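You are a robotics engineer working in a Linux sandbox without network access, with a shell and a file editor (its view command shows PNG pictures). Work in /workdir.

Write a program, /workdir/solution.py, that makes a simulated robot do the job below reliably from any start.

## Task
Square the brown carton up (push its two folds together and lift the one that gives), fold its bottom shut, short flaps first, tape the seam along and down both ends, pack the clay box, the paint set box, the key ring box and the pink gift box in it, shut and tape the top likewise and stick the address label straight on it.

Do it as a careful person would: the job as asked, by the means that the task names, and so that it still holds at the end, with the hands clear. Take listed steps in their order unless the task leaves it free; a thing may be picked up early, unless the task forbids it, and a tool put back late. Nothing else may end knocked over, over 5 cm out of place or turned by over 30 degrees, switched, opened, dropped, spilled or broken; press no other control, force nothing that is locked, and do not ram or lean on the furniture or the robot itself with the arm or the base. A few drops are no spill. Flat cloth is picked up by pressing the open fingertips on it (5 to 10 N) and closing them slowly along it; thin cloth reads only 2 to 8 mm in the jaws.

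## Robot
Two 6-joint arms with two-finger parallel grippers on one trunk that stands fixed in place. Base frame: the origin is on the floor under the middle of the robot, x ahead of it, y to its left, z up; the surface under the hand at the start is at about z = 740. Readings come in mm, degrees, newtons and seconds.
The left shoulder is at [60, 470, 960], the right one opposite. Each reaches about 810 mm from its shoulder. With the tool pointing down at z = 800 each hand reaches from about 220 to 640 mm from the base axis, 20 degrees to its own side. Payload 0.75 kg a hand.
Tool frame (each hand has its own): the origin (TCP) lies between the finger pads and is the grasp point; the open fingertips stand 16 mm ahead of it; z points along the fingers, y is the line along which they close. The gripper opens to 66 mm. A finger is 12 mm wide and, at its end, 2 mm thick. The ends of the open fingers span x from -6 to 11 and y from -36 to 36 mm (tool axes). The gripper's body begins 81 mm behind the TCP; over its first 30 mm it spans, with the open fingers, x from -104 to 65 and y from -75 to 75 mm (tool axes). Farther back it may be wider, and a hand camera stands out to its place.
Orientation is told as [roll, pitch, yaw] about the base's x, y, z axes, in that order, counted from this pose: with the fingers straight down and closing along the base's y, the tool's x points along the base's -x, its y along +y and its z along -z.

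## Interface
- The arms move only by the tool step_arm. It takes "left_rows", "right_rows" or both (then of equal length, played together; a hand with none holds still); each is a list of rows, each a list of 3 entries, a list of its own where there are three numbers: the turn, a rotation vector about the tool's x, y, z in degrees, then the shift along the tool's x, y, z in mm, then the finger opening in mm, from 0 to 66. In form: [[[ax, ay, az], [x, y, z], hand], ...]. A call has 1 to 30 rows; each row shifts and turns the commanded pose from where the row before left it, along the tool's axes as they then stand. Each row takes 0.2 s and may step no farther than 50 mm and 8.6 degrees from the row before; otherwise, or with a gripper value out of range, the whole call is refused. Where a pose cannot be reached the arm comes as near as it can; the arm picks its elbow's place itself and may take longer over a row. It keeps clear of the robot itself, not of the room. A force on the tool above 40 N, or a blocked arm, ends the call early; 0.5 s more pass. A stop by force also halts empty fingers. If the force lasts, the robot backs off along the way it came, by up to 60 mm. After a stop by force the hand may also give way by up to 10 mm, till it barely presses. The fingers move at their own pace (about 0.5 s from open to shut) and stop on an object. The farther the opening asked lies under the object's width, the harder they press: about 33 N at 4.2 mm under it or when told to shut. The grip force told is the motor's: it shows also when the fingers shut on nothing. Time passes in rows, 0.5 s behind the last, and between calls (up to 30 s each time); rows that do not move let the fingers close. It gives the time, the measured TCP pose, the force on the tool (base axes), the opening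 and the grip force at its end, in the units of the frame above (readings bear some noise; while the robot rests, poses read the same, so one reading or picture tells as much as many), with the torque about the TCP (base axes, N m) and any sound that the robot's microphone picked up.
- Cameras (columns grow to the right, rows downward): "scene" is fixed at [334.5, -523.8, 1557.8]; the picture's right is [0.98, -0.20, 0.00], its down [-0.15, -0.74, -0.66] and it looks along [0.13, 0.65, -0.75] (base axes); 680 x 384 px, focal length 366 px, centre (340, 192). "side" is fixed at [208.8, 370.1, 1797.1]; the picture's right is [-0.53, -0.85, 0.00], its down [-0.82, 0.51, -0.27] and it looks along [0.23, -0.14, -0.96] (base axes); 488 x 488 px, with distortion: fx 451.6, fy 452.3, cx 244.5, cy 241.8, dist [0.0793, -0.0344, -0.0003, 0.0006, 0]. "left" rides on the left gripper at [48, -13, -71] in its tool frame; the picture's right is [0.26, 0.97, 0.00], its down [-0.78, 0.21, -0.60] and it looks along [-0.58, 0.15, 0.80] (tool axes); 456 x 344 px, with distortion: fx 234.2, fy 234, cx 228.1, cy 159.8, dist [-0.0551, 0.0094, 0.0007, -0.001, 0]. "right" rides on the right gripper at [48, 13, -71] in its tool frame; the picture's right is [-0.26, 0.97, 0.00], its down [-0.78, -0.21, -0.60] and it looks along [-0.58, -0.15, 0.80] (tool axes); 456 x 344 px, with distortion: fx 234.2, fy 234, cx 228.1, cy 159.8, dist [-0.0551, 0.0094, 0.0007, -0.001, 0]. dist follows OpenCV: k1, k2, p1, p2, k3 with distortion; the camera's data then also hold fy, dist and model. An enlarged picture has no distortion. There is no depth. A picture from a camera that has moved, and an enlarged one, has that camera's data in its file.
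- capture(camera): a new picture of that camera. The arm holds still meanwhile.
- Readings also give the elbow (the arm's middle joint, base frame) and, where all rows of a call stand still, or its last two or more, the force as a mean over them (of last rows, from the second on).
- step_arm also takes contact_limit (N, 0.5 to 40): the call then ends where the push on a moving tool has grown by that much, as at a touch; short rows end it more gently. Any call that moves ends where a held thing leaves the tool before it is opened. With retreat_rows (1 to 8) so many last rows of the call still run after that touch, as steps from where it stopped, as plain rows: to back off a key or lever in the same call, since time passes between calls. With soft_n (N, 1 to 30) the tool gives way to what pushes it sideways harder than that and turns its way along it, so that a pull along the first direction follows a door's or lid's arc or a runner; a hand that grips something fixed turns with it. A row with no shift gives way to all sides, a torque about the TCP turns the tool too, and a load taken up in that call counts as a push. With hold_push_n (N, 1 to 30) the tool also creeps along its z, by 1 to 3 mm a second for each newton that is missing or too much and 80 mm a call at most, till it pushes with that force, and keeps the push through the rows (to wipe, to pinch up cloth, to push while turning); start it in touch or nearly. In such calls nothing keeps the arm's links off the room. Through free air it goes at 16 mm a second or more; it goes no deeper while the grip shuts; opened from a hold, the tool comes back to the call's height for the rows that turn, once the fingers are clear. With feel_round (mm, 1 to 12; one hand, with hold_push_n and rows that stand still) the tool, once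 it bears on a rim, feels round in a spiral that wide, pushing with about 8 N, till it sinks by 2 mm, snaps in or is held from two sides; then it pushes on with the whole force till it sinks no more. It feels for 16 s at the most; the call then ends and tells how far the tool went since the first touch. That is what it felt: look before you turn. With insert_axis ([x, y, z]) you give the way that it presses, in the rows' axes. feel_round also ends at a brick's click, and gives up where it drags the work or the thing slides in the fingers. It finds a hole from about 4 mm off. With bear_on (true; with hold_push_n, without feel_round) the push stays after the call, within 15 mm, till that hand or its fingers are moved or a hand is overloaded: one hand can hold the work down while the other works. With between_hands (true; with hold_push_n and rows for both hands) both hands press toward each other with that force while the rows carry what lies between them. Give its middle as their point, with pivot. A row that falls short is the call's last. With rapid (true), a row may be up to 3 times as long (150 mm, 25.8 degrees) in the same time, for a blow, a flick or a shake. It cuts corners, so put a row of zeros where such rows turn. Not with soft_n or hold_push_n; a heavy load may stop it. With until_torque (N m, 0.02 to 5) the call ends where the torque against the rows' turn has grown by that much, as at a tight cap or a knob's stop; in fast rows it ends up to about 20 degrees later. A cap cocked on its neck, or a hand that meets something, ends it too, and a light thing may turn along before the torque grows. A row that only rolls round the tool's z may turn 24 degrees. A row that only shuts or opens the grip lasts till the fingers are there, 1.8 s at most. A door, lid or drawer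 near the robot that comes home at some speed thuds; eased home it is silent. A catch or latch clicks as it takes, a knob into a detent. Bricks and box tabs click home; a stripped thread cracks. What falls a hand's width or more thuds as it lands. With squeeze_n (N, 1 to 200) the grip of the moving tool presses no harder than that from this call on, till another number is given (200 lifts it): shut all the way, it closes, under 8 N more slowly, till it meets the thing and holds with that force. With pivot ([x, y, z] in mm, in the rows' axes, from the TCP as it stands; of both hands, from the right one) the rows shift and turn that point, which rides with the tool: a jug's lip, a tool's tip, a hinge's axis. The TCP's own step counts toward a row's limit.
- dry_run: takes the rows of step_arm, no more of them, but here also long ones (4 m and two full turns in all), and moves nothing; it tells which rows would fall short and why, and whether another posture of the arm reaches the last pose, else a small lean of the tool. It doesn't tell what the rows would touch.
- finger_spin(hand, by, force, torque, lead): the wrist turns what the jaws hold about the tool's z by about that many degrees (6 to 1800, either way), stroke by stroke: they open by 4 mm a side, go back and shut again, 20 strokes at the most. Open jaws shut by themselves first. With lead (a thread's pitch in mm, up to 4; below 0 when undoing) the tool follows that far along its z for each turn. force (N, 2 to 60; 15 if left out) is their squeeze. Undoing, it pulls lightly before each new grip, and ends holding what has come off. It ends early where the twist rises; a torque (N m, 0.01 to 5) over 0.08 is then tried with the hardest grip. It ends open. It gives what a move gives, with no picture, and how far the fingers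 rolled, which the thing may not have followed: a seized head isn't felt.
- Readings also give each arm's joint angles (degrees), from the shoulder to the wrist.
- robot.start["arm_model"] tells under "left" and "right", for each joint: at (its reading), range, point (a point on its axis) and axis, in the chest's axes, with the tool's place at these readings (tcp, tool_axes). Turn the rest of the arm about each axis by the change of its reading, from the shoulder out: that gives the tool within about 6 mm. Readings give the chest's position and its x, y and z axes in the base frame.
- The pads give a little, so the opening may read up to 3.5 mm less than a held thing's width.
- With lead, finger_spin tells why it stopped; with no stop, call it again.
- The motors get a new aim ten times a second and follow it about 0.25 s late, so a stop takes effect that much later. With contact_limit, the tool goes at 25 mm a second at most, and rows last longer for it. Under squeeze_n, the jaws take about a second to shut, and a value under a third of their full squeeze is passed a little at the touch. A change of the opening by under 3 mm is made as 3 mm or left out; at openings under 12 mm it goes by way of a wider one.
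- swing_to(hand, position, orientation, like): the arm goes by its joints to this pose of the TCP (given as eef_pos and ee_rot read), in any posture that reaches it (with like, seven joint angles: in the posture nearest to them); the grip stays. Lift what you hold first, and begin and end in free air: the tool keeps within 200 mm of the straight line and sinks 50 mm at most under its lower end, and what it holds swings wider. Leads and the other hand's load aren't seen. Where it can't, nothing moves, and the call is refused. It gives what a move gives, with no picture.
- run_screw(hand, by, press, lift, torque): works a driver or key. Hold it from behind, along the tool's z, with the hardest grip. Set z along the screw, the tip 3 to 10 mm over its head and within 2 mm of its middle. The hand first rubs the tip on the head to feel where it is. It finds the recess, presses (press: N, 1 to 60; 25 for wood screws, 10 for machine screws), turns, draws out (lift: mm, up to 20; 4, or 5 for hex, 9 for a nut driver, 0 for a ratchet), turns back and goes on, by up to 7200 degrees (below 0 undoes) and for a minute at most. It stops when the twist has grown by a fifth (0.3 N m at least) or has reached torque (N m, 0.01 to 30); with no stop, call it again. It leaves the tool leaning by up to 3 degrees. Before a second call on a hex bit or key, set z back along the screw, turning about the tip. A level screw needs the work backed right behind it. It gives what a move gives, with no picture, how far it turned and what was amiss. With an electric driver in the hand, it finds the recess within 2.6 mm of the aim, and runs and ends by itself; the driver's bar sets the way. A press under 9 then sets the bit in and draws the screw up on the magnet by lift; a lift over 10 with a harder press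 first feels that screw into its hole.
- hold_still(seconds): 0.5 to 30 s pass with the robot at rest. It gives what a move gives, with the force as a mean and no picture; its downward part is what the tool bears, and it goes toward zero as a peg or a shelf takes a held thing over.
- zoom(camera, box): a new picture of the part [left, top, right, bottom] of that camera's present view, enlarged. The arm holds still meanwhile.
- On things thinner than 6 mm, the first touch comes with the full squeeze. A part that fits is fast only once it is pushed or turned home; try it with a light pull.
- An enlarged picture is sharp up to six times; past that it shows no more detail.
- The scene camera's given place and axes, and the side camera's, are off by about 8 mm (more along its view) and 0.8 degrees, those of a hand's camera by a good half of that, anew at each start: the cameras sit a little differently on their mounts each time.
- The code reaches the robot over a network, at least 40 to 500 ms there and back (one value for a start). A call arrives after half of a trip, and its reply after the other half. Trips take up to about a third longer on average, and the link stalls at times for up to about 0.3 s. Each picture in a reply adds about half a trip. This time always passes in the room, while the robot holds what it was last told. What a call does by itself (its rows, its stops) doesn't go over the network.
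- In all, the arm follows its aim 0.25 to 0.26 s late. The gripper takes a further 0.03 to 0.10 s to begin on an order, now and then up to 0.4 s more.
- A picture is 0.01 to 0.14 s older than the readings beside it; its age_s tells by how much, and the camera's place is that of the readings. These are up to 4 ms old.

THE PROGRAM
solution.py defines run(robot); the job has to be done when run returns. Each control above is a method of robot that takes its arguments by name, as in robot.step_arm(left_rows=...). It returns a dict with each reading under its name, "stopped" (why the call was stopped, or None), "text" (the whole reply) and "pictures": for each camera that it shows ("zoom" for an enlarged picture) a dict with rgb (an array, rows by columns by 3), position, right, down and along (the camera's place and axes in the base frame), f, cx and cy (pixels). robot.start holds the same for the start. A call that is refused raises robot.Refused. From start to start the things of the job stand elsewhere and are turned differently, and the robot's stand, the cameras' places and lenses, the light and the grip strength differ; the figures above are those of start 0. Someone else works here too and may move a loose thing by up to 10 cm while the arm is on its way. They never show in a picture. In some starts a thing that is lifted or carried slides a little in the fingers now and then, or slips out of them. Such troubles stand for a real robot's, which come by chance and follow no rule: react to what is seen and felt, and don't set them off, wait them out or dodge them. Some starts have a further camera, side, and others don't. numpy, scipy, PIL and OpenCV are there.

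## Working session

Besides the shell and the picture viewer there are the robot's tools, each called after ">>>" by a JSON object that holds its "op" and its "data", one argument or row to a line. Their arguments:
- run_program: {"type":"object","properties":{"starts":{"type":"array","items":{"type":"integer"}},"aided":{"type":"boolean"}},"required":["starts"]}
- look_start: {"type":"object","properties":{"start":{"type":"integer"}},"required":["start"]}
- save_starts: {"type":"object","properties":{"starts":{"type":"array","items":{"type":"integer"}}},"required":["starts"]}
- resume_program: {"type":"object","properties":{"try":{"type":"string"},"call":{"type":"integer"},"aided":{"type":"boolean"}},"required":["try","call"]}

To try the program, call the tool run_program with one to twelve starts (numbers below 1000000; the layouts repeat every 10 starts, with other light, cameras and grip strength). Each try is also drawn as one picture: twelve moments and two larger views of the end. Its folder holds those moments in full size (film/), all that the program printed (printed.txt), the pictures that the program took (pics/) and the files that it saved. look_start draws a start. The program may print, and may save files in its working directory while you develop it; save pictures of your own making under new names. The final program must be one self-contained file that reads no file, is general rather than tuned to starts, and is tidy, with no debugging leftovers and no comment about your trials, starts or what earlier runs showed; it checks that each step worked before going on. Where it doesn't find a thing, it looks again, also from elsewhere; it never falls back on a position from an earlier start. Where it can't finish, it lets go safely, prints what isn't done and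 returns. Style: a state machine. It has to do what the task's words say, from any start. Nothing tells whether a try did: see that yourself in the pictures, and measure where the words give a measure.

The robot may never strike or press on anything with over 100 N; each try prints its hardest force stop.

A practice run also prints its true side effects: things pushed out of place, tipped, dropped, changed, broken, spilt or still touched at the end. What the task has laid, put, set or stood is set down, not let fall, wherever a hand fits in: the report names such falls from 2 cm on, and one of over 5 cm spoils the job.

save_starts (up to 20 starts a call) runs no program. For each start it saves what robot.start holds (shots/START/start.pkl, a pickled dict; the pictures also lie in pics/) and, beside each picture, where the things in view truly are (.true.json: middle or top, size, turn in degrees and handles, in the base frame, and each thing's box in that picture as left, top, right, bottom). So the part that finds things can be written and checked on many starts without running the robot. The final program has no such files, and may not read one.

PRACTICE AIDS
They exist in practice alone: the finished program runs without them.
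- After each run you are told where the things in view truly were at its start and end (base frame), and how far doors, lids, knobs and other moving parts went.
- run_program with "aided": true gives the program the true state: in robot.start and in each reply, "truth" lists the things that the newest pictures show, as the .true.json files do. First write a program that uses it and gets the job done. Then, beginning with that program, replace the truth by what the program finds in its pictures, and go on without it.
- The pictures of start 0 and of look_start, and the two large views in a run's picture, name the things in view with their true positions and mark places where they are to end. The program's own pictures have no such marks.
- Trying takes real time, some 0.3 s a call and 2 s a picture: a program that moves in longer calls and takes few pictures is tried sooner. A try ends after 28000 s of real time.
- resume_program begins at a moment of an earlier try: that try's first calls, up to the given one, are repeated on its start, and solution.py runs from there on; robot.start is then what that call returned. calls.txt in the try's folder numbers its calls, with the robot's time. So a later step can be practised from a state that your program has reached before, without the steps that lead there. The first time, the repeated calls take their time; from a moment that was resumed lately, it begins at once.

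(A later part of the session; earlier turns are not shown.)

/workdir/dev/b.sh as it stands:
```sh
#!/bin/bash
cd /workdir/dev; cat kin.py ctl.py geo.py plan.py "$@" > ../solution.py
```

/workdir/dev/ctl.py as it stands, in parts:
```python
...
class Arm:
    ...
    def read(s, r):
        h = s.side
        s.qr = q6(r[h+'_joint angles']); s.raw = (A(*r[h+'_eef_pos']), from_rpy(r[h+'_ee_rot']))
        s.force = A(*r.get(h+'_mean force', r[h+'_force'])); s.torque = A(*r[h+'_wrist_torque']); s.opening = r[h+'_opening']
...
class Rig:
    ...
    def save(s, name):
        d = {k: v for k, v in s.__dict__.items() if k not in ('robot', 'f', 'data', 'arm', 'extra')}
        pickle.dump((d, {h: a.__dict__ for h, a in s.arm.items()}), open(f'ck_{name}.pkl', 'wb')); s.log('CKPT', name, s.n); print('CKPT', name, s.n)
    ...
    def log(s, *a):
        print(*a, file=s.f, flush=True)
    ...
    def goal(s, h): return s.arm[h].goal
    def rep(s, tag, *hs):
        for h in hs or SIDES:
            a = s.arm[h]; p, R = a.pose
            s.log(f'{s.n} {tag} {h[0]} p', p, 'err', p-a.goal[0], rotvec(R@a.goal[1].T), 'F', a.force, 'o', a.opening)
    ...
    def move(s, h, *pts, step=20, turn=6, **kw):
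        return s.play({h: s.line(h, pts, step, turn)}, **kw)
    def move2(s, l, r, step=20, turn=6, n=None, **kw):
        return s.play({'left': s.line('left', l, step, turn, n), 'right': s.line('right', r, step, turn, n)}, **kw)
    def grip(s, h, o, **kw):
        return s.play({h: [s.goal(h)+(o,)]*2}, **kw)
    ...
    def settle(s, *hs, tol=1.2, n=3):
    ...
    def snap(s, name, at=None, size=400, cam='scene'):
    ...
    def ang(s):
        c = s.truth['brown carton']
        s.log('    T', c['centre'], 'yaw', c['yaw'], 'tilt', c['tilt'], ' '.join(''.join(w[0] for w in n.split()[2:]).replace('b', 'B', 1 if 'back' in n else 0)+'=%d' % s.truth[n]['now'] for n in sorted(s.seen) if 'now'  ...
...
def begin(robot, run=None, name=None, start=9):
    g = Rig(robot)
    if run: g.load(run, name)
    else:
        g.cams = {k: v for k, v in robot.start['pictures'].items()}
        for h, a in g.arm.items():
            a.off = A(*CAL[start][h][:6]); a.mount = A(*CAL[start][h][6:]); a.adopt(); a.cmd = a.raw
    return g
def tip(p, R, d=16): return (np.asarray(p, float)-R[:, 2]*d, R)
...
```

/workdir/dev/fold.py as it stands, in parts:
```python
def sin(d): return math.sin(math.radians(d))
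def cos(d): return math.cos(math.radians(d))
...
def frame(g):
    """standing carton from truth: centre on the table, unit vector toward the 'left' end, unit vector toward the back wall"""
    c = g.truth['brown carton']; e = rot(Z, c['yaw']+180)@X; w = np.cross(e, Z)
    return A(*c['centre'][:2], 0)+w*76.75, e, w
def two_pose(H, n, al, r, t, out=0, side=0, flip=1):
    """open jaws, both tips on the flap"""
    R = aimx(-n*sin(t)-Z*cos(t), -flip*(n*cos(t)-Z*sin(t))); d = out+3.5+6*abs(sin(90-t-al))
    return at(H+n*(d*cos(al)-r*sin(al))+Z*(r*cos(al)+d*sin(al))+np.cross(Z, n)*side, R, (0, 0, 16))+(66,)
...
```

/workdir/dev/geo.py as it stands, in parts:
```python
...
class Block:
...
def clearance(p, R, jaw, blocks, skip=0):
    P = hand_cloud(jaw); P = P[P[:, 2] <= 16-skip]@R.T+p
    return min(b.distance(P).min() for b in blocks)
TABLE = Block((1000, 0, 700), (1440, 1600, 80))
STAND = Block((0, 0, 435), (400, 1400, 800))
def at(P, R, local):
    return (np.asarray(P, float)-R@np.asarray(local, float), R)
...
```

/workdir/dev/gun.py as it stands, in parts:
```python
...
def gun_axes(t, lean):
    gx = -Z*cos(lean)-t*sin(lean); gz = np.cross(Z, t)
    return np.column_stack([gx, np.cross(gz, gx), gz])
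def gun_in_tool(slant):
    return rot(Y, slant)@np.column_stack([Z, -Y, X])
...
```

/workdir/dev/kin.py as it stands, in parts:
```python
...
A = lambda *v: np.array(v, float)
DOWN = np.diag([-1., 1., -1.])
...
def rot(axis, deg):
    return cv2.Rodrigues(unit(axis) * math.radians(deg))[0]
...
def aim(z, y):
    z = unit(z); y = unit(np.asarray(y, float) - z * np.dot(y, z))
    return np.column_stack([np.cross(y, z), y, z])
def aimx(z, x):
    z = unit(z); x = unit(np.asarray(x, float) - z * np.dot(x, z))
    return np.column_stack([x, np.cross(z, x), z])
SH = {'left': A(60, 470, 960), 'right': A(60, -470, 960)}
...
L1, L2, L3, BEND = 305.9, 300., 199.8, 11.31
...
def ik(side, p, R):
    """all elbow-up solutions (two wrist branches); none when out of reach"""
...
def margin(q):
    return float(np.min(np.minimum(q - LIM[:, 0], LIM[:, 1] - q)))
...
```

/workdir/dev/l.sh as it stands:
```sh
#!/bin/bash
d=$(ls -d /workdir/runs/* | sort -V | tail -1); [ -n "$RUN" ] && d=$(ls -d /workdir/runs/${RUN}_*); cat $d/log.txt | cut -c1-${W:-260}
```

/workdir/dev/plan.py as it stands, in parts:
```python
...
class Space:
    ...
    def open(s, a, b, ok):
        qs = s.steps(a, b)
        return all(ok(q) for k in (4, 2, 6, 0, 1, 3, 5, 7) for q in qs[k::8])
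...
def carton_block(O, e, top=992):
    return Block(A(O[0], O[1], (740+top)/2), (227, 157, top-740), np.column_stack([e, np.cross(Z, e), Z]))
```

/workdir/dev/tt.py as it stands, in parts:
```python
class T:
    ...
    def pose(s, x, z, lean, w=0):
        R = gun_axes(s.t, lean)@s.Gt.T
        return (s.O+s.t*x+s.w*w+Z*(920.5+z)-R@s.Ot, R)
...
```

```bash
cd /workdir/dev; ./l.sh | grep -v '^$' | cut -c1-200 | sed 's/  NOTE//'; python3 mos.py 1 520 's0*.jpg'
```

```text
16.0
tap -52 5 s -124.3 w 1.9 z -57.7 False 
tap -52 3 s -122.9 w 1.6 z -58.0 False 
tap -52 2 s -123.2 w 1.2 z -58.4 False 
  STOPPED 220 stopped in row 1 (right hand): the force on the tool passed its limit at 40 N (the readings are from after the stop); the commanded pose is now the measured one
 220 stops so far: 1, the hardest at 40 N
tap -52 1 s -119.9 w -2.5 z -82.8 False 
 221 stops so far: 1, the hardest at 40 N
 222 stops so far: 1, the hardest at 40 N
tap -32 5 s -124.5 w 0.0 z -47.5 False 
 223 stops so far: 1, the hardest at 40 N
 224 stops so far: 1, the hardest at 40 N
tap -32 3 s -124.5 w 0.2 z -47.9 False 
 225 stops so far: 1, the hardest at 40 N
 226 stops so far: 1, the hardest at 40 N
tap -32 2 s -122.9 w 1.1 z -48.9 False 
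 227 stops so far: 1, the hardest at 40 N
  STOPPED 228 stopped in row 1 (right hand): the force on the tool passed its limit at 40 N (the readings are from after the stop); the commanded pose is now the measured one
 228 stops so far: 2, the hardest at 40 N
tap -32 1 s -119.9 w -6.4 z -77.6 False 
 229 stops so far: 2, the hardest at 40 N
 230 stops so far: 2, the hardest at 40 N
tap -12 5 s -125.7 w 0.9 z -25.5 False 
 231 stops so far: 2, the hardest at 40 N
  STOPPED 232 stopped in row 3 (right hand): the force on the tool passed its limit at 40 N (the readings are from after the stop); the commanded pose is now the measured one
 232 stops so far: 3, the hardest at 40 N
tap -12 3 s -125.4 w -1.3 z -53.8 False 
 233 stops so far: 3, the hardest at 40 N
  STOPPED 234 stopped in row 2 (right hand): the force on the tool passed its limit at 40 N (the readings are from after the stop); the commanded pose is now the measured one
 234 stops so far: 4, the hardest at 40 N
tap -12 2 s -125.9 w -5.1 z -52.6 False 
 235 stops so far: 4, the hardest at 40 N
  STOPPED 236 stopped in row 1 (right hand): the force on the tool passed its limit at 40 N (the readings are from after the stop); the commanded pose is now the measured one
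 236 stops so far: 5, the hardest at 40 N
tap -12 1 s -122.2 w -2.1 z -51.5 False 
 237 stops so far: 5, the hardest at 40 N
 238 stops so far: 5, the hardest at 40 N
 239 stops so far: 5, the hardest at 40 N
240 away roller s -118.8 w 21.0 z 28.8 lean 27.1 err [-3.3  4.1 -8.8] carton [387.0, -87.0, 866.0]
/workdir/runs/060_start9 1 (390, 520, 3)
```

View /workdir/pics/m.png

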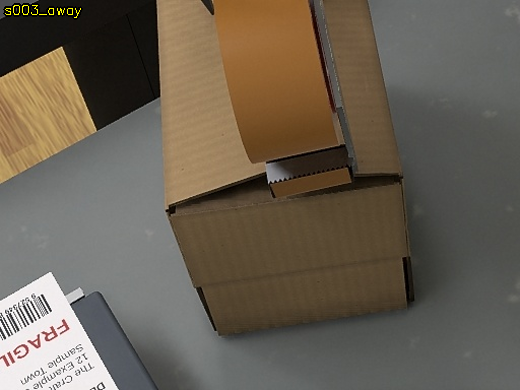

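```bash
cd /workdir/dev
cat > s3.py <<'E'
exec(open('kin.py').read()); exec(open('ctl.py').read()); exec(open('geo.py').read()); exec(open('plan.py').read()); exec(open('fold.py').read()); exec(open('gun.py').read())
PV = A(-192, 33.5, -17)
def gt(C, G, sl): return at(C+G@PV, G@gun_in_tool(sl).T, (0, 0, 6))
def path(l0, l1, m0, m1):
    return [(-140, -45, l0), (-125, -45, l0), (-125, -10, l0), (-140, 28, l0), (-125, 30, (l0+m0)/2), (-112, 30, m0), (-110, 12, m0), (-50, 12, m0*.75+m1*.25), (0, 12, (m0+m1)/2), (50, 12, m0*.25+m1*.75), (108, 30, m1), (125, 30, (m1+l1)/2), (140, 28, l1), (125, -10, l1), (125, -40, l1), (145, -40, l1)]
feeder = Block((495, -250, 778), (160, 130, 76))
def score(O, az, sl, l0=-50, l1=68, m0=0, m1=30, dx=0, show=False):
    t = rot(Z, az)@X; reach = q5 = clr = mg = wz = 1e3
    for top in (920.5, 848):
        for s, z, l in path(l0, l1, m0, m1):
            G = gun_axes(t, l); p, R = gt(O+t*s+Z*(top+z), G, sl); w = p-R[:, 2]*L3
            reach = min(reach, 605-np.linalg.norm(w-SH['right'])); qs = ik('right', p, R)
            if not qs: continue
            q = qs[0]; q5 = min(q5, abs(q[4])); mg = min(mg, margin(q))
            c = clearance(p, R, 22, [TABLE, STAND, Block((495+dx, -250, 778), (160, 130, 76))]); clr = min(clr, c)
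            if w[0] < 265: wz = min(wz, w[2]-901)
            if show: print(top, s, z, l, q, round(c), w)
    return reach, q5, clr, mg, wz
if __name__ == '__main__':
    for O in (A(420, -15, 0), A(420, -40, 0), A(455, -30, 0)):
        for sl in (50, 60, 70):
            for az in (138, 146, 154):
                print(O[:2], sl, az, A(*score(O, az, sl)))
E
python3 s3.py
```

```text
[420. -15.] 50 138 [-49.5  31.4  66.8  11.1 215. ]
[420. -15.] 50 146 [-48.6  31.3  18.    6.   59.5]
[420. -15.] 50 154 [-99.4  28.5  18.   20.7  59.5]
[420. -15.] 60 138 [-14.   14.4  13.    1.3  48.5]
[420. -15.] 60 146 [-14.3  14.9  13.   -0.3  48.5]
[420. -15.] 60 154 [-65.3  12.6  13.   17.4  48.5]
[420. -15.] 70 138 [20.   2.8  7.8  6.7 36.4]
[420. -15.] 70 146 [18.2  5.3  7.8  9.  36.4]
[420. -15.] 70 154 [-32.6   7.9   7.8  24.6  36.4]
[420. -40.] 50 138 [-25.2  29.5  18.   -3.4  59.5]
[420. -40.] 50 146 [-44.9  29.   18.   13.3  59.5]
[420. -40.] 50 154 [-94.5  26.8  18.   25.1  59.5]
[420. -40.] 60 138 [10.4 12.8 13.   5.6 48.5]
[420. -40.] 60 146 [-10.6  12.6  13.    2.   48.5]
[420. -40.] 60 154 [-60.6  11.8  13.   21.1  48.5]
[420. -40.] 70 138 [44.5  4.2  7.8  7.1 36.4]
[420. -40.] 70 146 [22.2  5.4  7.8 10.1 36.4]
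[420. -40.] 70 154 [-27.7   7.4   7.8  27.5  36.4]
[455. -30.] 50 138 [-33.   32.3  85.4   2.2 215. ]
[455. -30.] 50 146 [-79.7  30.7  18.   11.7  59.5]
[455. -30.] 50 154 [-129.7   28.1   18.    18.7   59.5]
[455. -30.] 60 138 [ 2.3 15.4 13.   2.5 48.5]
[455. -30.] 60 146 [-45.5  13.8  13.   18.   48.5]
[455. -30.] 60 154 [-95.9  11.9  13.   28.   48.5]
[455. -30.] 70 138 [35.7  3.9  7.8 11.  36.4]
[455. -30.] 70 146 [-13.    3.    7.8  -5.5  36.4]
[455. -30.] 70 154 [-63.2   6.5   7.8   9.6  36.4]
```

```bash
cd /workdir/dev; for f in t10 t13 t16 t17; do echo "#### $f"; cat $f.py; done
```

```text
#### t10
def run(robot):
    g = begin(robot); C = A(430, 40, 800)
    # slide the carton toward the robot and to the left with two fingertips
    R0 = DOWN
    g.swing('left', *tip(A(430, 130, 800), R0)); g.swing('right', *tip(A(430, -80, 800), R0))
    g.move2([tip(A(430, 130, 747), R0)], [tip(A(430, -80, 750), R0)], step=8); g.rep('press')
    g.move2([tip(A(380, 190, 747), R0)], [tip(A(380, -20, 750), R0)], step=8); g.rep('slid')
    g.move2([tip(A(380, 190, 820), R0)], [tip(A(380, -20, 820), R0)], step=12)
    g.snap('slid', C, 520); g.ang()
    c = g.truth['brown carton']; G = rot(Z, c['yaw']+90); O = A(*c['centre'][:2], 0)
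    RL = G@rot(X, -15)@DOWN; RR = G@rot(X, 15)@DOWN
    L = lambda y, z: at(O+G@A(0, y, z), RL, (0, 33, 16))
    Rr = lambda y, z: at(O+G@A(0, y, z), RR, (0, -33, 16))
    g.move2([L(116, 800), L(116, 755)], [Rr(-266, 800), Rr(-266, 755)], step=12)
    g.move2([L(116, 740)], [Rr(-266, 747.5)], step=4); g.rep('down')
    g.snap('down', C, 520); g.ang()
    g.save('touch'); g.O, g.G = O, G
    for d in (8, 16, 24, 32, 40):
        ok = g.move2([L(116-d, 740+d*.05)], [Rr(-266+d, 747.5+d*.15)], step=3); g.rep(f'd{d}')
        g.snap(f'd{d}', C, 520); g.ang()
        if not ok or abs(g.truth['brown carton back wall']['now']) < 170: break
    g.snap('r', cam='right'); g.snap('l', cam='left')
#### t13
def run(robot):
    g = begin(robot, '018', 'touch'); C = A(420, 60, 820)
    c = g.truth['brown carton']; G = rot(Z, c['yaw']+90); O = A(*c['centre'][:2], 0)
    L = lambda y, z, x=0, t=28: at(O+G@A(x, y, z), G@rot(X, -t)@DOWN, (0, -2, 16))+(0,)
    Rr = lambda y, z, x=0, t=15: at(O+G@A(x, y, z), G@rot(X, t)@DOWN, (0, -33, 16))
    def look(n): g.rep(n); g.snap(n, C, 600); g.ang()
    g.move('left', (g.goal('left')[0]+Z*30,), L(118, 775), L(118, 743), step=8)
    g.move2([L(116-8, 742.5)], [Rr(-266+8, 748.5)], step=3)
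    g.move2([L(116-26, 743, -5)], [Rr(-266+26, 753, -6)], step=3); look('squeeze')
    def both(th):
        t = math.radians(th); sq = np.interp(th, [2, 15, 35, 60, 90], [26, 26, 18, 10, 6]); sh = -np.interp(th, [15, 90], [0, 60])
        r = 150-np.interp(th, [10, 45], [0, 16])
        return (L(110-sq+sh, 743+sq*.08, -sq*.3, t=np.interp(th, [40, 90], [28, 44])),
                Rr(-110-r*math.cos(t)-3*math.sin(t)+sq+sh, 744+r*math.sin(t)+sq*.3, -sq*.4, t=np.interp(th, [8, 45, 90, 140], [15, 40, 45, 25])))
    for a, b in ((2, 15), (15, 35), (35, 60), (60, 90)):
        w = [both(t) for t in np.linspace(a, b, 11)[1:]]
        g.move2([x[0] for x in w], [x[1] for x in w], n=1); look(f'th{b}')
    g.save('sq')
    w = [both(t) for t in np.linspace(90, 104, 7)[1:]]
    g.move2([(x[0][0]+A(0, 3*i, 0), x[0][1]) for i, x in enumerate(w)], [x[1] for x in w], n=1); look('th104')
    g.move('left', (g.goal('left')[0]+A(0, 60, 70),), (g.goal('left')[0]+A(0, 140, 130),), step=12); look('leftoff')
    g.save('off')
    g.move('right', *[both(t)[1] for t in np.arange(108, 131, 4)], step=12); look('th130')
    g.move('right', *[both(t)[1] for t in np.arange(126, 70, -4)], step=12); look('back')
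#### t16
def run(robot):
    g = begin(robot, '021', 'off'); C = A(400, 100, 820)
    def look(n): g.rep(n, 'right'); g.snap(n, C, 600); g.ang(); g.log(g.truth['brown carton left wall'].get('now'), g.truth['brown carton right wall'].get('now'))
    g.swing('left', A(300, 480, 1050), DOWN)
    def corner(th, dz=0, out=3, r=146):
        c = g.truth['brown carton']; G = rot(Z, c['yaw']+90); O = A(*c['centre'][:2], 0)
        t = math.radians(th); P = A(-6, -110-r*math.cos(t)-out*math.sin(t), 743.5+r*math.sin(t)-out*math.cos(t)+dz)
        return at(O+G@P, G@rot(X, 45)@DOWN, (0, -33, 16))+(66,)
    g.move('right', *[corner(t, np.interp(t, [104, 130, 150], [-12, -10, -6])) for t in np.linspace(106, 132, 7)], step=15); look('132')
    g.move('right', *[corner(t, -2) for t in np.linspace(128, 100, 8)], step=15); look('100')
    g.save('b100')
    for i in range(5):
        p, R = g.goal('right'); g.move('right', (p+A(0, -10, 3),), step=3); look('out')
    p, R = g.goal('right'); g.move('right', (p+A(0, -40, 50),), step=10); look('free')
    g.call('hold_still', seconds=15); look('later')
    g.save('free')
#### t17
def run(robot):
    g = begin(robot, '027', 'free'); C = A(400, 60, 860)
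    def look(n): g.rep(n, 'left'); g.snap(n, C, 620); g.ang()
    c = g.truth['brown carton']; G = rot(Z, c['yaw']+90); b = g.truth['brown carton back wall']
    P = A(*b['centre'])+G@A(-47, 0, 0)
    R0 = G@aimx(X, Y); R1 = rot(Y, 8)@R0
    g.swing('right', A(300, -350, 1050), DOWN)
    g.swing('left', P-G@X*110+Z*100, R0, like=A(60, 0, 120, 80, 90, 0))
    g.move('left', tip(P-G@X*95+Z*5, R1)+(40,), tip(P, R1), tip(P, rot(Y, 5)@R0), step=12); look('in')
    g.grip('left', 0); look('shut')
    g.move('left', tip(P+A(-10, 20, 30), rot(Y, 5)@R0), step=8); look('lift')
    g.move('left', tip(A(400, 80, 980), rot(Y, 45)@R0), step=12, turn=4); look('45')
    g.move('left', tip(A(455, 80, 945), rot(Y, 90)@R0), step=12, turn=4); look('90')
    g.move('left', tip(A(455, 80, 912), rot(Y, 90)@R0), step=4); look('down')
    g.grip('left', 24); look('open')
    g.move('left', tip(A(455, 80, 945), rot(Y, 90)@R0), tip(A(455, 100, 1010), rot(X, -25)@rot(Y, 90)@R0), step=10); look('free')
    g.snap('s', C, 500, cam='side'); g.ang(); g.tr('carton')
    g.save('stand')
```

```bash
cd /workdir/dev; for f in t22 t23 t27 t29 t30; do echo "#### $f"; cat $f.py; done; cat dry.py
```

```text
#### t22
def run(robot):
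    g = begin(robot, '029', 'stand'); C = A(400, 40, 930)
    def look(n): g.rep(n); g.snap(n, C, 480, cam='side'); g.ang()
    P = A(379, 211, 908); RL = rot(Z, -15.7)@DOWN
    g.move('left', tip(P+Z*105, RL)+(30,), tip(P, RL), step=12); g.grip('left', 0); look('held')
    Q = A(400, 141.5, 908)
    g.move('left', tip(P+Z*10, RL), tip(Q+Z*10, RL), tip(Q, RL), step=8, turn=3); look('moved')
    g.save('held')
    H = A(400, -80, 913.5); n = -Y; w = X
    s = fork_pose(H, n, w, 0, out=14, side=15)
    g.swing('right', s[0]+Z*70-Y*30, s[1], like=A(50, 0, 100, 30, 70, 90))
    g.move('right', s, fork_pose(H, n, w, 0, out=14), step=8); look('at')
    g.move('left', tip(Q, DOWN), turn=2)
    g.move('right', fork_pose(H, n, w, 0, out=2, side=-3), step=6); look('sq')
    last = 0
    for al in (25, 50, 75):
        g.move('right', *[fork_pose(H, n, w, a, out=-3, side=-3-min(a, 20)*.3) for a in np.arange(last+5, al+1, 5)]); look(f'a{al}'); last = al
    g.move('right', *[fork_pose(H, n, w, a, out=5, side=3) for a in np.arange(70, 20, -5)], fork_pose(H, n, w, 0, out=50, side=3)); look('back')
    g.save('first')
    fl = 1
    g.move('right', push_pose(H, n, 10, 50, 35, fl, out=50), push_pose(H, n, 30, 40, 35, fl)); look('on')
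    last = 30
    for al in (90, 110, 130):
        g.move('right', *[push_pose(H, n, a, 40, np.interp(a, [90, 130], [35, 22]), fl, out=-2) for a in np.arange(last+5, al+1, 5)]); look(f'b{al}')
        g.move('right', *[push_pose(H, n, a, 40, 35, fl) for a in np.arange(al-5, 45, -5)]); look(f'r{al}'); last = 50
    g.save('free')
#### t23
def run(robot):
    g = begin(robot, '035', 'free'); C = A(400, 40, 930)
    def look(n): g.rep(n); g.snap(n, C, 480, cam='side'); g.ang()
    O, e, w = frame(g)
    g.move('right', (g.goal('right')[0]+A(0, -40, 80),))
    g.grip('left', 24); g.move('left', (g.goal('left')[0]+Z*50,), (g.goal('left')[0]+A(-20, 100, 130),))
    RR = aimx(-Z*cos(10)+e*sin(10), e); P = O-w*76.75-e*5+Z*914
    g.swing('right', *tip(P+Z*110-e*40, aimx(-Z*cos(25)+e*sin(25), e)), like=A(50, 0, 100, 30, 70, 120))
    g.move('right', tip(P+Z*100-e*40, aimx(-Z*cos(25)+e*sin(25), e))+(24,), tip(P+Z*60-e*10, aimx(-Z*cos(20)+e*sin(20), e)), tip(P, RR), step=12); g.grip('right', 0); look('held')
    H = O+e*110+Z*913.5
    g.move('left', push_pose(H, e, 0, 90, 40, 1, out=40), push_pose(H, e, 0, 45, 40, 1, out=6)); look('at')
    g.move('left', *[push_pose(H, e, a, np.interp(a, [0, 60], [45, 40]), np.interp(a, [0, 90, 140], [40, 35, 18]), 1, out=-3) for a in np.arange(5, 146, 5)]); look('in')
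    g.move('left', *[push_pose(H, e, a, 40, np.interp(a, [0, 90, 140], [40, 35, 18]), 1) for a in np.arange(140, 40, -10)], push_pose(H, e, 20, 80, 40, 1, out=80)); look('out')
    g.save('shorts')
    O2 = A(410, 0, 0); T = rot(Z, 62)
    path = [tip(O+(O2-O)*k+rot(Z, 62*k)@(P-O)+Z*dz, rot(Z, 62*k)@RR) for k, dz in ((0, 10), (.25, 10), (.5, 10), (.75, 10), (1, 10), (1, 0))]
    g.move('right', *path, step=10, turn=3); g.grip('right', 24)
    g.move('right', (g.goal('right')[0]+Z*90,)); look('turned')
    g.save('turned')
    g.log(frame(g)); O, e, w = O2, T@e, T@w
    def both(al, r=50, out=0, t=50): return [two_pose(O+s*w*75+Z*917, s*w, al, r, t, out, flip=1) for s in (1, -1)]
    def go(ws, **kw): g.move2([x[0] for x in ws], [x[1] for x in ws], **kw)
    g.move('right', (g.goal('right')[0]-w*80+Z*10,))
    s = both(0, 100, 40)
    g.swing('left', *s[0][:2], like=A(30, 0, 100, 30, 70, 0)); g.swing('right', *s[1][:2], like=A(30, 0, 100, 30, 70, 0))
    go([s, both(0, out=10)]); look('lat')
    last = 0
    for al in (40, 95):
        go([both(a, out=-6) for a in np.arange(last+5, al+1, 5)]); look(f'l{al}'); last = al
    g.save('longs')
    go([both(a) for a in np.arange(85, 20, -10)]); look('rel')
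    g.save('rel')
#### t27
def run(robot):
    g = begin(robot, '038', 'c0'); C = A(400, 40, 930)
    def look(n): g.snap(n, C, 480, cam='side'); g.log(n, 't', g.r['time_s'], [g.truth['brown carton '+k]['now'] for k in ('left bottom flap', 'right bottom flap', 'front bottom flap', 'back bottom flap', 'left wall') if 'brown carton '+k in g.truth], g.arm['left'].force, g.arm['right'].force, g.arm['left'].opening, g.arm['right'].opening)
    look('start')
    O, e, w = frame(g)
    P = lambda s, c, d, jaw: straddle(O+s*e*110+Z*913.5, s*e, c, d, jaw, s, roll=-10, side=-15*s)
    def go(*ws): g.move2([P(1, *x) for x in ws], [P(-1, *x) for x in ws], step=12)
    go((-5, -70, 66), (9, -25, 66)); look('over')
    for o in (18, 12, 0):
        go((9, 32, 66)); look('down')
        go((4, 32, o), (4, 32, o), (4, 32, o), (4, 32, o)); look(f'shut{o}')
        go((9, 32, 66), (9, 32, 66), (9, -25, 66)); look('rest')
        g.save(f'o{o}')
#### t29
def run(robot):
    g = begin(robot, '040', 'o0'); C = A(400, 20, 930)
    def look(n): g.rep(n); g.snap(n, C, 480, cam='side'); g.ang()
    O, e, w = frame(g); g.extra = [carton_block(O, e)]
    g.move2([(g.goal('left')[0]+Z*70,)], [(g.goal('right')[0]+Z*70,)])
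    g.go('left', A(380, 300, 1060), DOWN)
    RR = aimx(-Z*cos(10)+e*sin(10), e); P = O-w*76.75-e*5+Z*930
    g.go('right', *tip(P+Z*85-e*40, aimx(-Z*cos(25)+e*sin(25), e)), 24)
    g.move('right', tip(P+Z*45-e*10, aimx(-Z*cos(20)+e*sin(20), e)), tip(P, RR), step=12); g.grip('right', 0)
    O2 = A(425, -20, 0); T = rot(Z, 62)
    path = [tip(O+(O2-O)*k+rot(Z, 62*k)@(P-O)+Z*dz, rot(Z, 62*k)@RR) for k, dz in ((0, 6), (.25, 6), (.5, 6), (.75, 6), (1, 6), (1, 0))]
    g.move('right', *path, step=10, turn=3); g.grip('right', 24)
    g.move('right', (g.goal('right')[0]+Z*75,)); look('turned')
    g.save('turned')
    g.log(frame(g)); O, e, w = frame(g) if abs(g.truth['brown carton']['yaw']+25) < 15 else (O2, T@e, T@w)
    g.extra = [carton_block(O, e)]
    def both(al, r=50, out=0, t=40): return [two_pose(O+s*w*75+Z*917, s*w, al, r, t, out, flip=1) for s in (1, -1)]
    def go(ws, **kw): g.move2([x[0] for x in ws], [x[1] for x in ws], **kw)
    s = both(0, 70, 30)
    g.go('right', *s[1]); g.go('left', *s[0])
    go([both(0, out=10)]); look('lat')
    last = 0
    for al in (20, 50, 95):
        go([both(a, out=-6) for a in np.arange(last+5, al+1, 5)]); look(f'l{al}'); last = al
    g.save('longs')
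    go([both(a) for a in np.arange(85, 20, -10)]); look('rel')
    g.save('rel')
#### t30
def run(robot):
    g = begin(robot, '044', 'rel'); C = A(400, -20, 930)
    def look(n, *hs): g.rep(n, *hs); g.snap(n, C, 480, cam='side'); g.ang()
    O, e, w = frame(g); g.extra = [carton_block(O, e, 975)]; t = e
    g.move2([(g.goal('left')[0]+w*20+Z*35,)], [(g.goal('right')[0]-w*40+Z*40,)])
    g.go('right', A(400, -400, 950), rot(Z, 170)@DOWN)
    RL = aimx(-Z*cos(35)-t*sin(35), t); P = O+t*35
    g.go('left', *tip(P+Z*1000, RL), 66)
    g.move('left', tip(P+Z*965, RL), tip(P+Z*921, RL)+(66, -Z*18), step=8); look('astride', 'left')
    g.save('astride')
    g.snap('gun', cam='right'); g.snap('s'); u = g.truth['red tape gun']; g.log(u)
    G = rot(Z, u['yaw']); Cr = A(*u['centre'])-G@A(-141.5, 50.5, 0)
    p, R = gun_tool(Cr, G, 90, A(-225, 33.5, -10)); R = rot(Z, -7)@R
    g.go('right', p+Z*70, R, 60); g.move('right', (p, R), step=10); g.settle('right'); g.grip('right', 0); g.rep('grip', 'right')
    g.snap('grip', Cr, 500); gun_state(g)
    a = g.arm['right']; c = Cr+G@A(12, 33.5, -29)
    a.load = (.25, A(0, 0, 12))
    g.move('right', *[(c+rot(G[:, 1], k)@(p-c),) for k in range(5, 51, 5)], step=12)
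    g.snap('arc', Cr+Z*100, 600); gun_state(g)
    a.load = (.45, A(0, -15, 115))
    g.move('right', (A(g.goal('right')[0][0], g.goal('right')[0][1], 1050),), step=10)
    g.snap('up', Cr+Z*150, 600); gun_state(g)
    g.save('hang')
"""kinematic dry run of solution.py with a perfect fake robot"""
import sys,pickle,os,shutil
os.makedirs('/tmp/dry',exist_ok=True); os.chdir('/tmp/dry'); open('log.txt','w')
exec(open('/workdir/solution.py').read())
st=pickle.load(open(f'/workdir/shots/{sys.argv[1] if len(sys.argv)>1 else 9}/start.pkl','rb'))
st['truth']=sum([json.load(open(f))['things'] for f in glob.glob(f'/workdir/shots/{sys.argv[1] if len(sys.argv)>1 else 9}/pics/*.true.json')],[])
class Fake: start=st
def call(s,name,**kw):
    s.n+=1; s.seen=[]
    if name in('step_arm','swing_to'):
        for h,a in s.arm.items():
            a.qr=a.qd-a.off; a.raw=fk(h,a.qr)
            if h+'_rows' in kw or kw.get('hand')==h: print(s.n,name,h,len(kw.get(h+'_rows',[])),a.qd.round(0),a.goal[0])
    return dict(st,text='',stopped=None,pictures={k:st['pictures']['scene'] for k in ('zoom','scene','left','right','side')})
Rig.call=call; Rig.ang=lambda s:0
run(Fake)
```

```bash
cd /workdir/dev; cat > gun.py <<'E'
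PIVOT = A(-194, 33.5, -15); NIP = A(0, 0, 8); GUN_MASS = .55; GUN_COM = A(-120, 50, -3)
def gun_axes(t, lean):
    gx = -Z*cos(lean)-t*sin(lean); gz = np.cross(Z, t)
    return np.column_stack([gx, np.cross(gz, gx), gz])
def gun_in_tool(slant):
    return rot(Y, slant)@np.column_stack([Z, -Y, X])
def gun_tool(C, G, slant):
    return at(C+G@PIVOT, G@gun_in_tool(slant).T, NIP)
def gun_state(g, h='right', log=True):
    """gun pose in the tool frame from truth, taking gy = -tool y"""
    t = g.truth['red tape gun']; p, R = g.pose(h)
    v = R.T@(A(*t['centre'])-A(*t['handles'][0]))
    sl = math.degrees(math.atan2(v[0], v[2]))
    inpl = math.degrees(math.atan2(-v[1], math.hypot(v[0], v[2])))-10.25
    Gt = gun_in_tool(sl)@rot(Z, inpl)
    Ot = R.T@(A(*t['centre'])-p) - Gt@A(-141.5, 50.5, 0)
    if log: g.log('    gun slant %.1f inplane %.1f' % (sl, inpl), 'pivot in gun', Gt.T@(NIP-Ot), 'open', g.r[h+'_opening'], 'roller', p+R@Ot, 'seen' if 'red tape gun' in g.seen else 'STALE')
    if 'DRY' in os.environ: Gt = gun_in_tool(56); Ot = NIP-Gt@PIVOT
    return Ot, Gt
def gun_balls(Ot, Gt):
    b = np.array([(0, 5, 0, 36), (-35, 15, 0, 38), (-110, 58, 0, 66), (-180, 33, 0, 30), (-280, 33, 0, 24)], float)
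    b[:, :3] = b[:, :3]@Gt.T+Ot
    return b
def gun_arc(Cr, G, k, slant, yaw=0):
    c = Cr+G@A(10, 0, -29); K = rot(G[:, 1], k)
    p, R = gun_tool(c+K@(Cr-c), K@G, slant)
    return at(p+R@NIP, rot(Z, yaw)@R, NIP)
def peek(g, cam='side'):
    g.snap('x', cam=cam); os.remove(f's{g.k:03d}_x.jpg')
E
cat > t43.py <<'E'
def run(robot):
    g = begin(robot, '040', 'o0'); C = A(400, -20, 930)
    def look(n): g.rep(n); g.snap(n, C, 480, cam='side'); g.ang()
    O, e, w = frame(g); g.extra = [carton_block(O, e)]
    g.move2([(g.goal('left')[0]+Z*70,)], [(g.goal('right')[0]+Z*70,)])
    g.go('left', A(380, 300, 1060), DOWN)
    RR = aimx(-Z*cos(10)+e*sin(10), e); P = O-w*76.75-e*5+Z*930
    g.go('right', *tip(P+Z*85-e*40, aimx(-Z*cos(25)+e*sin(25), e)), 24)
    g.move('right', tip(P+Z*45-e*10, aimx(-Z*cos(20)+e*sin(20), e)), tip(P, RR), step=12); g.grip('right', 0)
    O2 = A(420, -45, 0); da = 140-math.degrees(math.atan2(e[1], e[0])); T = rot(Z, da)
    path = [tip(O+(O2-O)*k+rot(Z, da*k)@(P-O)+Z*dz, rot(Z, da*k)@RR) for k, dz in ((0, 6), (.25, 6), (.5, 6), (.75, 6), (1, 6), (1, 0))]
    g.move('right', *path, step=10, turn=3); g.grip('right', 24)
    g.move('right', (g.goal('right')[0]+Z*75,)); look('turned')
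    O, e, w = frame(g) if 'DRY' not in os.environ else (O2, T@e, T@w); g.log(O, e)
    g.extra = [carton_block(O, e)]
    def both(al, r=50, out=0, t=40, f=0): return [two_pose(O+s*w*75+Z*917, s*w, al, r, t, out, flip=1)+(-f*(s*w*cos(al)+Z*sin(al)),) for s in (1, -1)]
    def go(ws, **kw): g.move2([x[0] for x in ws], [x[1] for x in ws], **kw)
    s = both(0, 70, 30)
    g.go('right', *s[1][:3]); g.go('left', *s[0][:3])
    go([both(0, out=10)]); look('lat')
    last = 0
    for al in (20, 50, 92):
        go([both(a, out=-2, f=min(9, a/4)) for a in np.arange(last+4, al+1, 4)]); look(f'l{al}'); last = al
    go([both(a) for a in np.arange(85, 20, -10)]); look('rel')
    g.extra = [carton_block(O, e, 975)]; t = e
    g.move2([(g.goal('left')[0]+w*20+Z*35,)], [(g.goal('right')[0]-w*40+Z*40,)])
    g.go('right', A(400, -400, 950), rot(Z, 170)@DOWN)
    RL = aimx(-Z*cos(35)-t*sin(35), t); P = O+t*35
    g.go('left', *tip(P+Z*1000, RL), 66)
    g.move('left', tip(P+Z*965, RL), tip(P+Z*921, RL)+(66, -Z*18), step=8); look('astride')
    g.save('astride'); g.extra = [carton_block(O, e, 925)]
    G = np.eye(3); Cr = A(455, -405, 769)-G@A(-141.5, 50.5, 0); a = g.arm['right']
    p, R = gun_arc(Cr, G, 0, 74, -4)
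    g.go('right', p-R[:, 2]*70, R, 50); g.move('right', (p, R), step=10); g.settle('right'); g.grip('right', 0); g.rep('grip', 'right')
    peek(g); gun_state(g)
    Gt = gun_in_tool(56); Ot = NIP-Gt@PIVOT
    a.load = (.33, NIP)
    g.move('right', *[gun_arc(Cr, G, k, max(56, 74-k), -4) for k in range(5, 51, 5)], step=12)
    peek(g); gun_state(g)
    a.load = (GUN_MASS, Ot+Gt@GUN_COM); a.held = gun_balls(Ot, Gt)
    g.move('right', (g.goal('right')[0]+Z*60,), step=10)
    peek(g); gun_state(g)
    g.go('right', *gun_tool(O-t*120-w*150+Z*930, gun_axes(t, 0), 56), step=30, turn=5); peek(g); gun_state(g); g.snap('gun', O+Z*1000, 700)
    g.save('ready')
E
./b.sh fold.py gun.py t43.py; DRY=1 python3 dry.py 9 | tail -14
```

```text
144 step_arm left 4 [44. 19. 72. -7. 82. 45.] [ 421.2  155.5 1024.3]
144 step_arm right 4 [52. 43. 31. -8. 99. 49.] [ 424.7  -46.4 1024.3]
145 step_arm left 4 [28.  0. 89. -0. 90. 28.] [ 380.  300. 1060.]
146 step_arm right 15 [ 55.  25.  64.  15.  71. 141.] [ 335.9    8.2 1029.5]
147 step_arm right 9 [ 61.  47.  38.   5.  86. 150.] [335.1  52.2 945.8]
148 step_arm right 2 [ 61.  47.  38.   5.  86. 150.] [335.1  52.2 945.8]
149 step_arm right 22 [45. 27. 75. 10. 80. 83.] [ 376.6 -108.8  945.8]
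150 step_arm right 2 [45. 27. 75. 10. 80. 83.] [ 376.6 -108.8  945.8]
151 step_arm right 4 [45. 25. 62. 10. 93. 85.] [ 376.6 -108.8 1020.8]Traceback (most recent call last):
  File "/workdir/dev/dry.py", line 16, in <module>
    run(Fake)
    ~~~^^^^^^
  File "<string>", line 411, in run
  File "<string>", line 330, in go
Unreachable: right [ 340.7 -139.5  999.3] [ 0.4  0.5 -0.8] [array([ 49.5,  -6.2, 118.2,   0.7,  28. , 179. ]), array([  49.5,   -6.2,  118.2, -179.3,  -28. ,   -1. ])]
```

```bash
cd /workdir/dev; sed -i 's/out, flip=1)+/out, flip=s)+/' t43.py; ./b.sh fold.py gun.py t43.py; DRY=1 python3 dry.py 9 | tail -28; grep go /tmp/dry/log.txt
```

```text
144 step_arm left 4 [44. 19. 72. -7. 82. 45.] [ 421.2  155.5 1024.3]
144 step_arm right 4 [52. 43. 31. -8. 99. 49.] [ 424.7  -46.4 1024.3]
145 step_arm left 4 [28.  0. 89. -0. 90. 28.] [ 380.  300. 1060.]
146 step_arm right 15 [ 55.  25.  64.  15.  71. 141.] [ 335.9    8.2 1029.5]
147 step_arm right 9 [ 61.  47.  38.   5.  86. 150.] [335.1  52.2 945.8]
148 step_arm right 2 [ 61.  47.  38.   5.  86. 150.] [335.1  52.2 945.8]
149 step_arm right 22 [45. 27. 75. 10. 80. 83.] [ 376.6 -108.8  945.8]
150 step_arm right 2 [45. 27. 75. 10. 80. 83.] [ 376.6 -108.8  945.8]
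151 step_arm right 4 [45. 25. 62. 10. 93. 85.] [ 376.6 -108.8 1020.8]
153 step_arm right 18 [ 50.  -6. 118.   1.  28.  -1.] [ 340.7 -139.5  999.3]
  go left 2 room 13 100 cpu 0.0 [28.   0.5 89.5 -0.  90.1 28. ]
  go right 3 room 13 20 cpu 0.0 [ 54.8  25.1  64.   15.3  70.9 141.4]
  go right 3 room 10 30 cpu 0.0 [ 49.5  -6.2 118.2   0.7  28.   -1. ]Traceback (most recent call last):
  File "/workdir/dev/dry.py", line 16, in <module>
    run(Fake)
    ~~~^^^^^^
  File "<string>", line 411, in run
  File "<string>", line 330, in go
Unreachable: left [499.3  49.5 999.3] [-0.4 -0.5 -0.8] []
```

```bash
cd /workdir/dev; python3 - <<'E'
s=open('t43.py').read()
a=s.index("    def both(al"); b=s.index("    def go(ws")
s=s[:a]+'''    def both(al, r=50, out=0, f=0):
        F = -f*(w*cos(al)+Z*sin(al)); lw = np.interp(al, [0, 90], [29, 42]); d = out+5.5
        RL = aim(-w*sin(lw)-(Z*cos(25)+e*sin(25))*cos(lw), w)
        return [tip(O+w*(75+d*cos(al)-r*sin(al))+Z*(917+r*cos(al)+d*sin(al)), RL)+(0, F), two_pose(O-w*75+Z*917, -w, al, r, 40, out, flip=-1)+(F-2*w*(F@w),)]
'''+s[b:]
s=s.replace("s = both(0, 70, 30)","s = both(0, 62, 24)")
open('t43.py','w').write(s)
E
./b.sh fold.py gun.py t43.py; DRY=1 python3 dry.py 9 | tail -24; grep go /tmp/dry/log.txt
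```

```text
149 step_arm right 22 [45. 27. 75. 10. 80. 83.] [ 376.6 -108.8  945.8]
150 step_arm right 2 [45. 27. 75. 10. 80. 83.] [ 376.6 -108.8  945.8]
151 step_arm right 4 [45. 25. 62. 10. 93. 85.] [ 376.6 -108.8 1020.8]
153 step_arm right 26 [ 50.  -5. 118.   1.  27.  -1.] [ 344.5 -134.9  991.3]
154 step_arm left 9 [ 35.  37.  55.  33.  69. -19.] [487.6  44.8 991.7]
155 step_arm left 1 [ 37.  37.  58.  34.  66. -19.] [478.6  34.1 979.7]
155 step_arm right 1 [ 50.  -1. 117.   1.  25.  -1.] [ 353.5 -124.2  979.3]
157 step_arm left 5 [ 39.  38.  58.  36.  65. -19.] [460.4  12.  977.5]
157 step_arm right 5 [ 50.   4. 110.   1.  26.  -1.] [ 373.5 -100.5  977.8]
159 step_arm left 7 [ 40.  39.  59.  41.  64. -21.] [447.7  -3.5 964.8]
159 step_arm right 7 [ 50.   9. 106.   1.  25.  -1.] [388.3 -82.7 964. ]
161 step_arm left 10 [ 39.  43.  61.  49.  63. -29.] [439.1 -14.4 931.3]
161 step_arm right 10 [ 50.  14. 105.   1.  20.  -1.] [397.3 -72.  934.6]
163 step_arm left 8 [ 39.  38.  58.  37.  65. -19.] [459.   10.4 976.9]
163 step_arm right 8 [ 50.   5. 109.   1.  26.  -1.] [375.2 -98.3 977.1]
165 step_arm left 3 [ 37.  38.  52.  36.  72. -17.] [ 471.9   25.7 1011.9]
165 step_arm right 3 [ 50.  -5. 113.   1.  32.  -1.] [ 349.5 -129.  1017.1]
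166 step_arm right 19 [  12.    1.  110.   -0.   69. -158.] [ 400. -400.  950.]
167 step_arm left 10 [ 60.  24.  72. -15.  52.  26.] [ 386.2  -16.6 1013.1]
168 step_arm left 11 [ 60.  28.  81. -18.  39.  31.] [386.2 -16.6 934.1]
CKPT astride 169
170 step_arm right 4 [  11.    4.  137.  -10.   24. -156.] [ 381.1 -420.5  829. ]
171 step_arm right 7 [  10.   20.  134.  -20.   11. -147.] [ 400.3 -421.8  761.7]
172 step_arm right 2 [  10.   20.  134.  -20.   11. -147.] [ 400.3 -421.8  761.7]
  go left 2 room 13 100 cpu 0.0 [28.   0.5 89.5 -0.  90.1 28. ]
  go right 3 room 13 20 cpu 0.0 [ 54.8  25.1  64.   15.3  70.9 141.4]
  go right 4 room 10 24 cpu 0.0 [ 49.5  -4.6 118.    0.7  26.5  -1. ]
  go left 2 room 123 -2 cpu 0.0 [ 35.   37.2  55.1  33.5  69.  -18.6]
  go right 2 room 33 131 cpu 0.0 [  11.6    1.4  109.8    0.    68.8 -158.4]
  go left 3 room 26 21 cpu 0.0 [ 60.   24.4  71.7 -14.5  51.5  25.8]
  go right 2 room 131 70 cpu 0.0 [  11.3    4.4  136.7  -10.4   23.8 -155.7]Traceback (most recent call last):
  File "/workdir/dev/dry.py", line 16, in <module>
    run(Fake)
    ~~~^^^^^^
  File "<string>", line 430, in run
  File "<string>", line 374, in gun_state
KeyError: 'red tape gun'
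```

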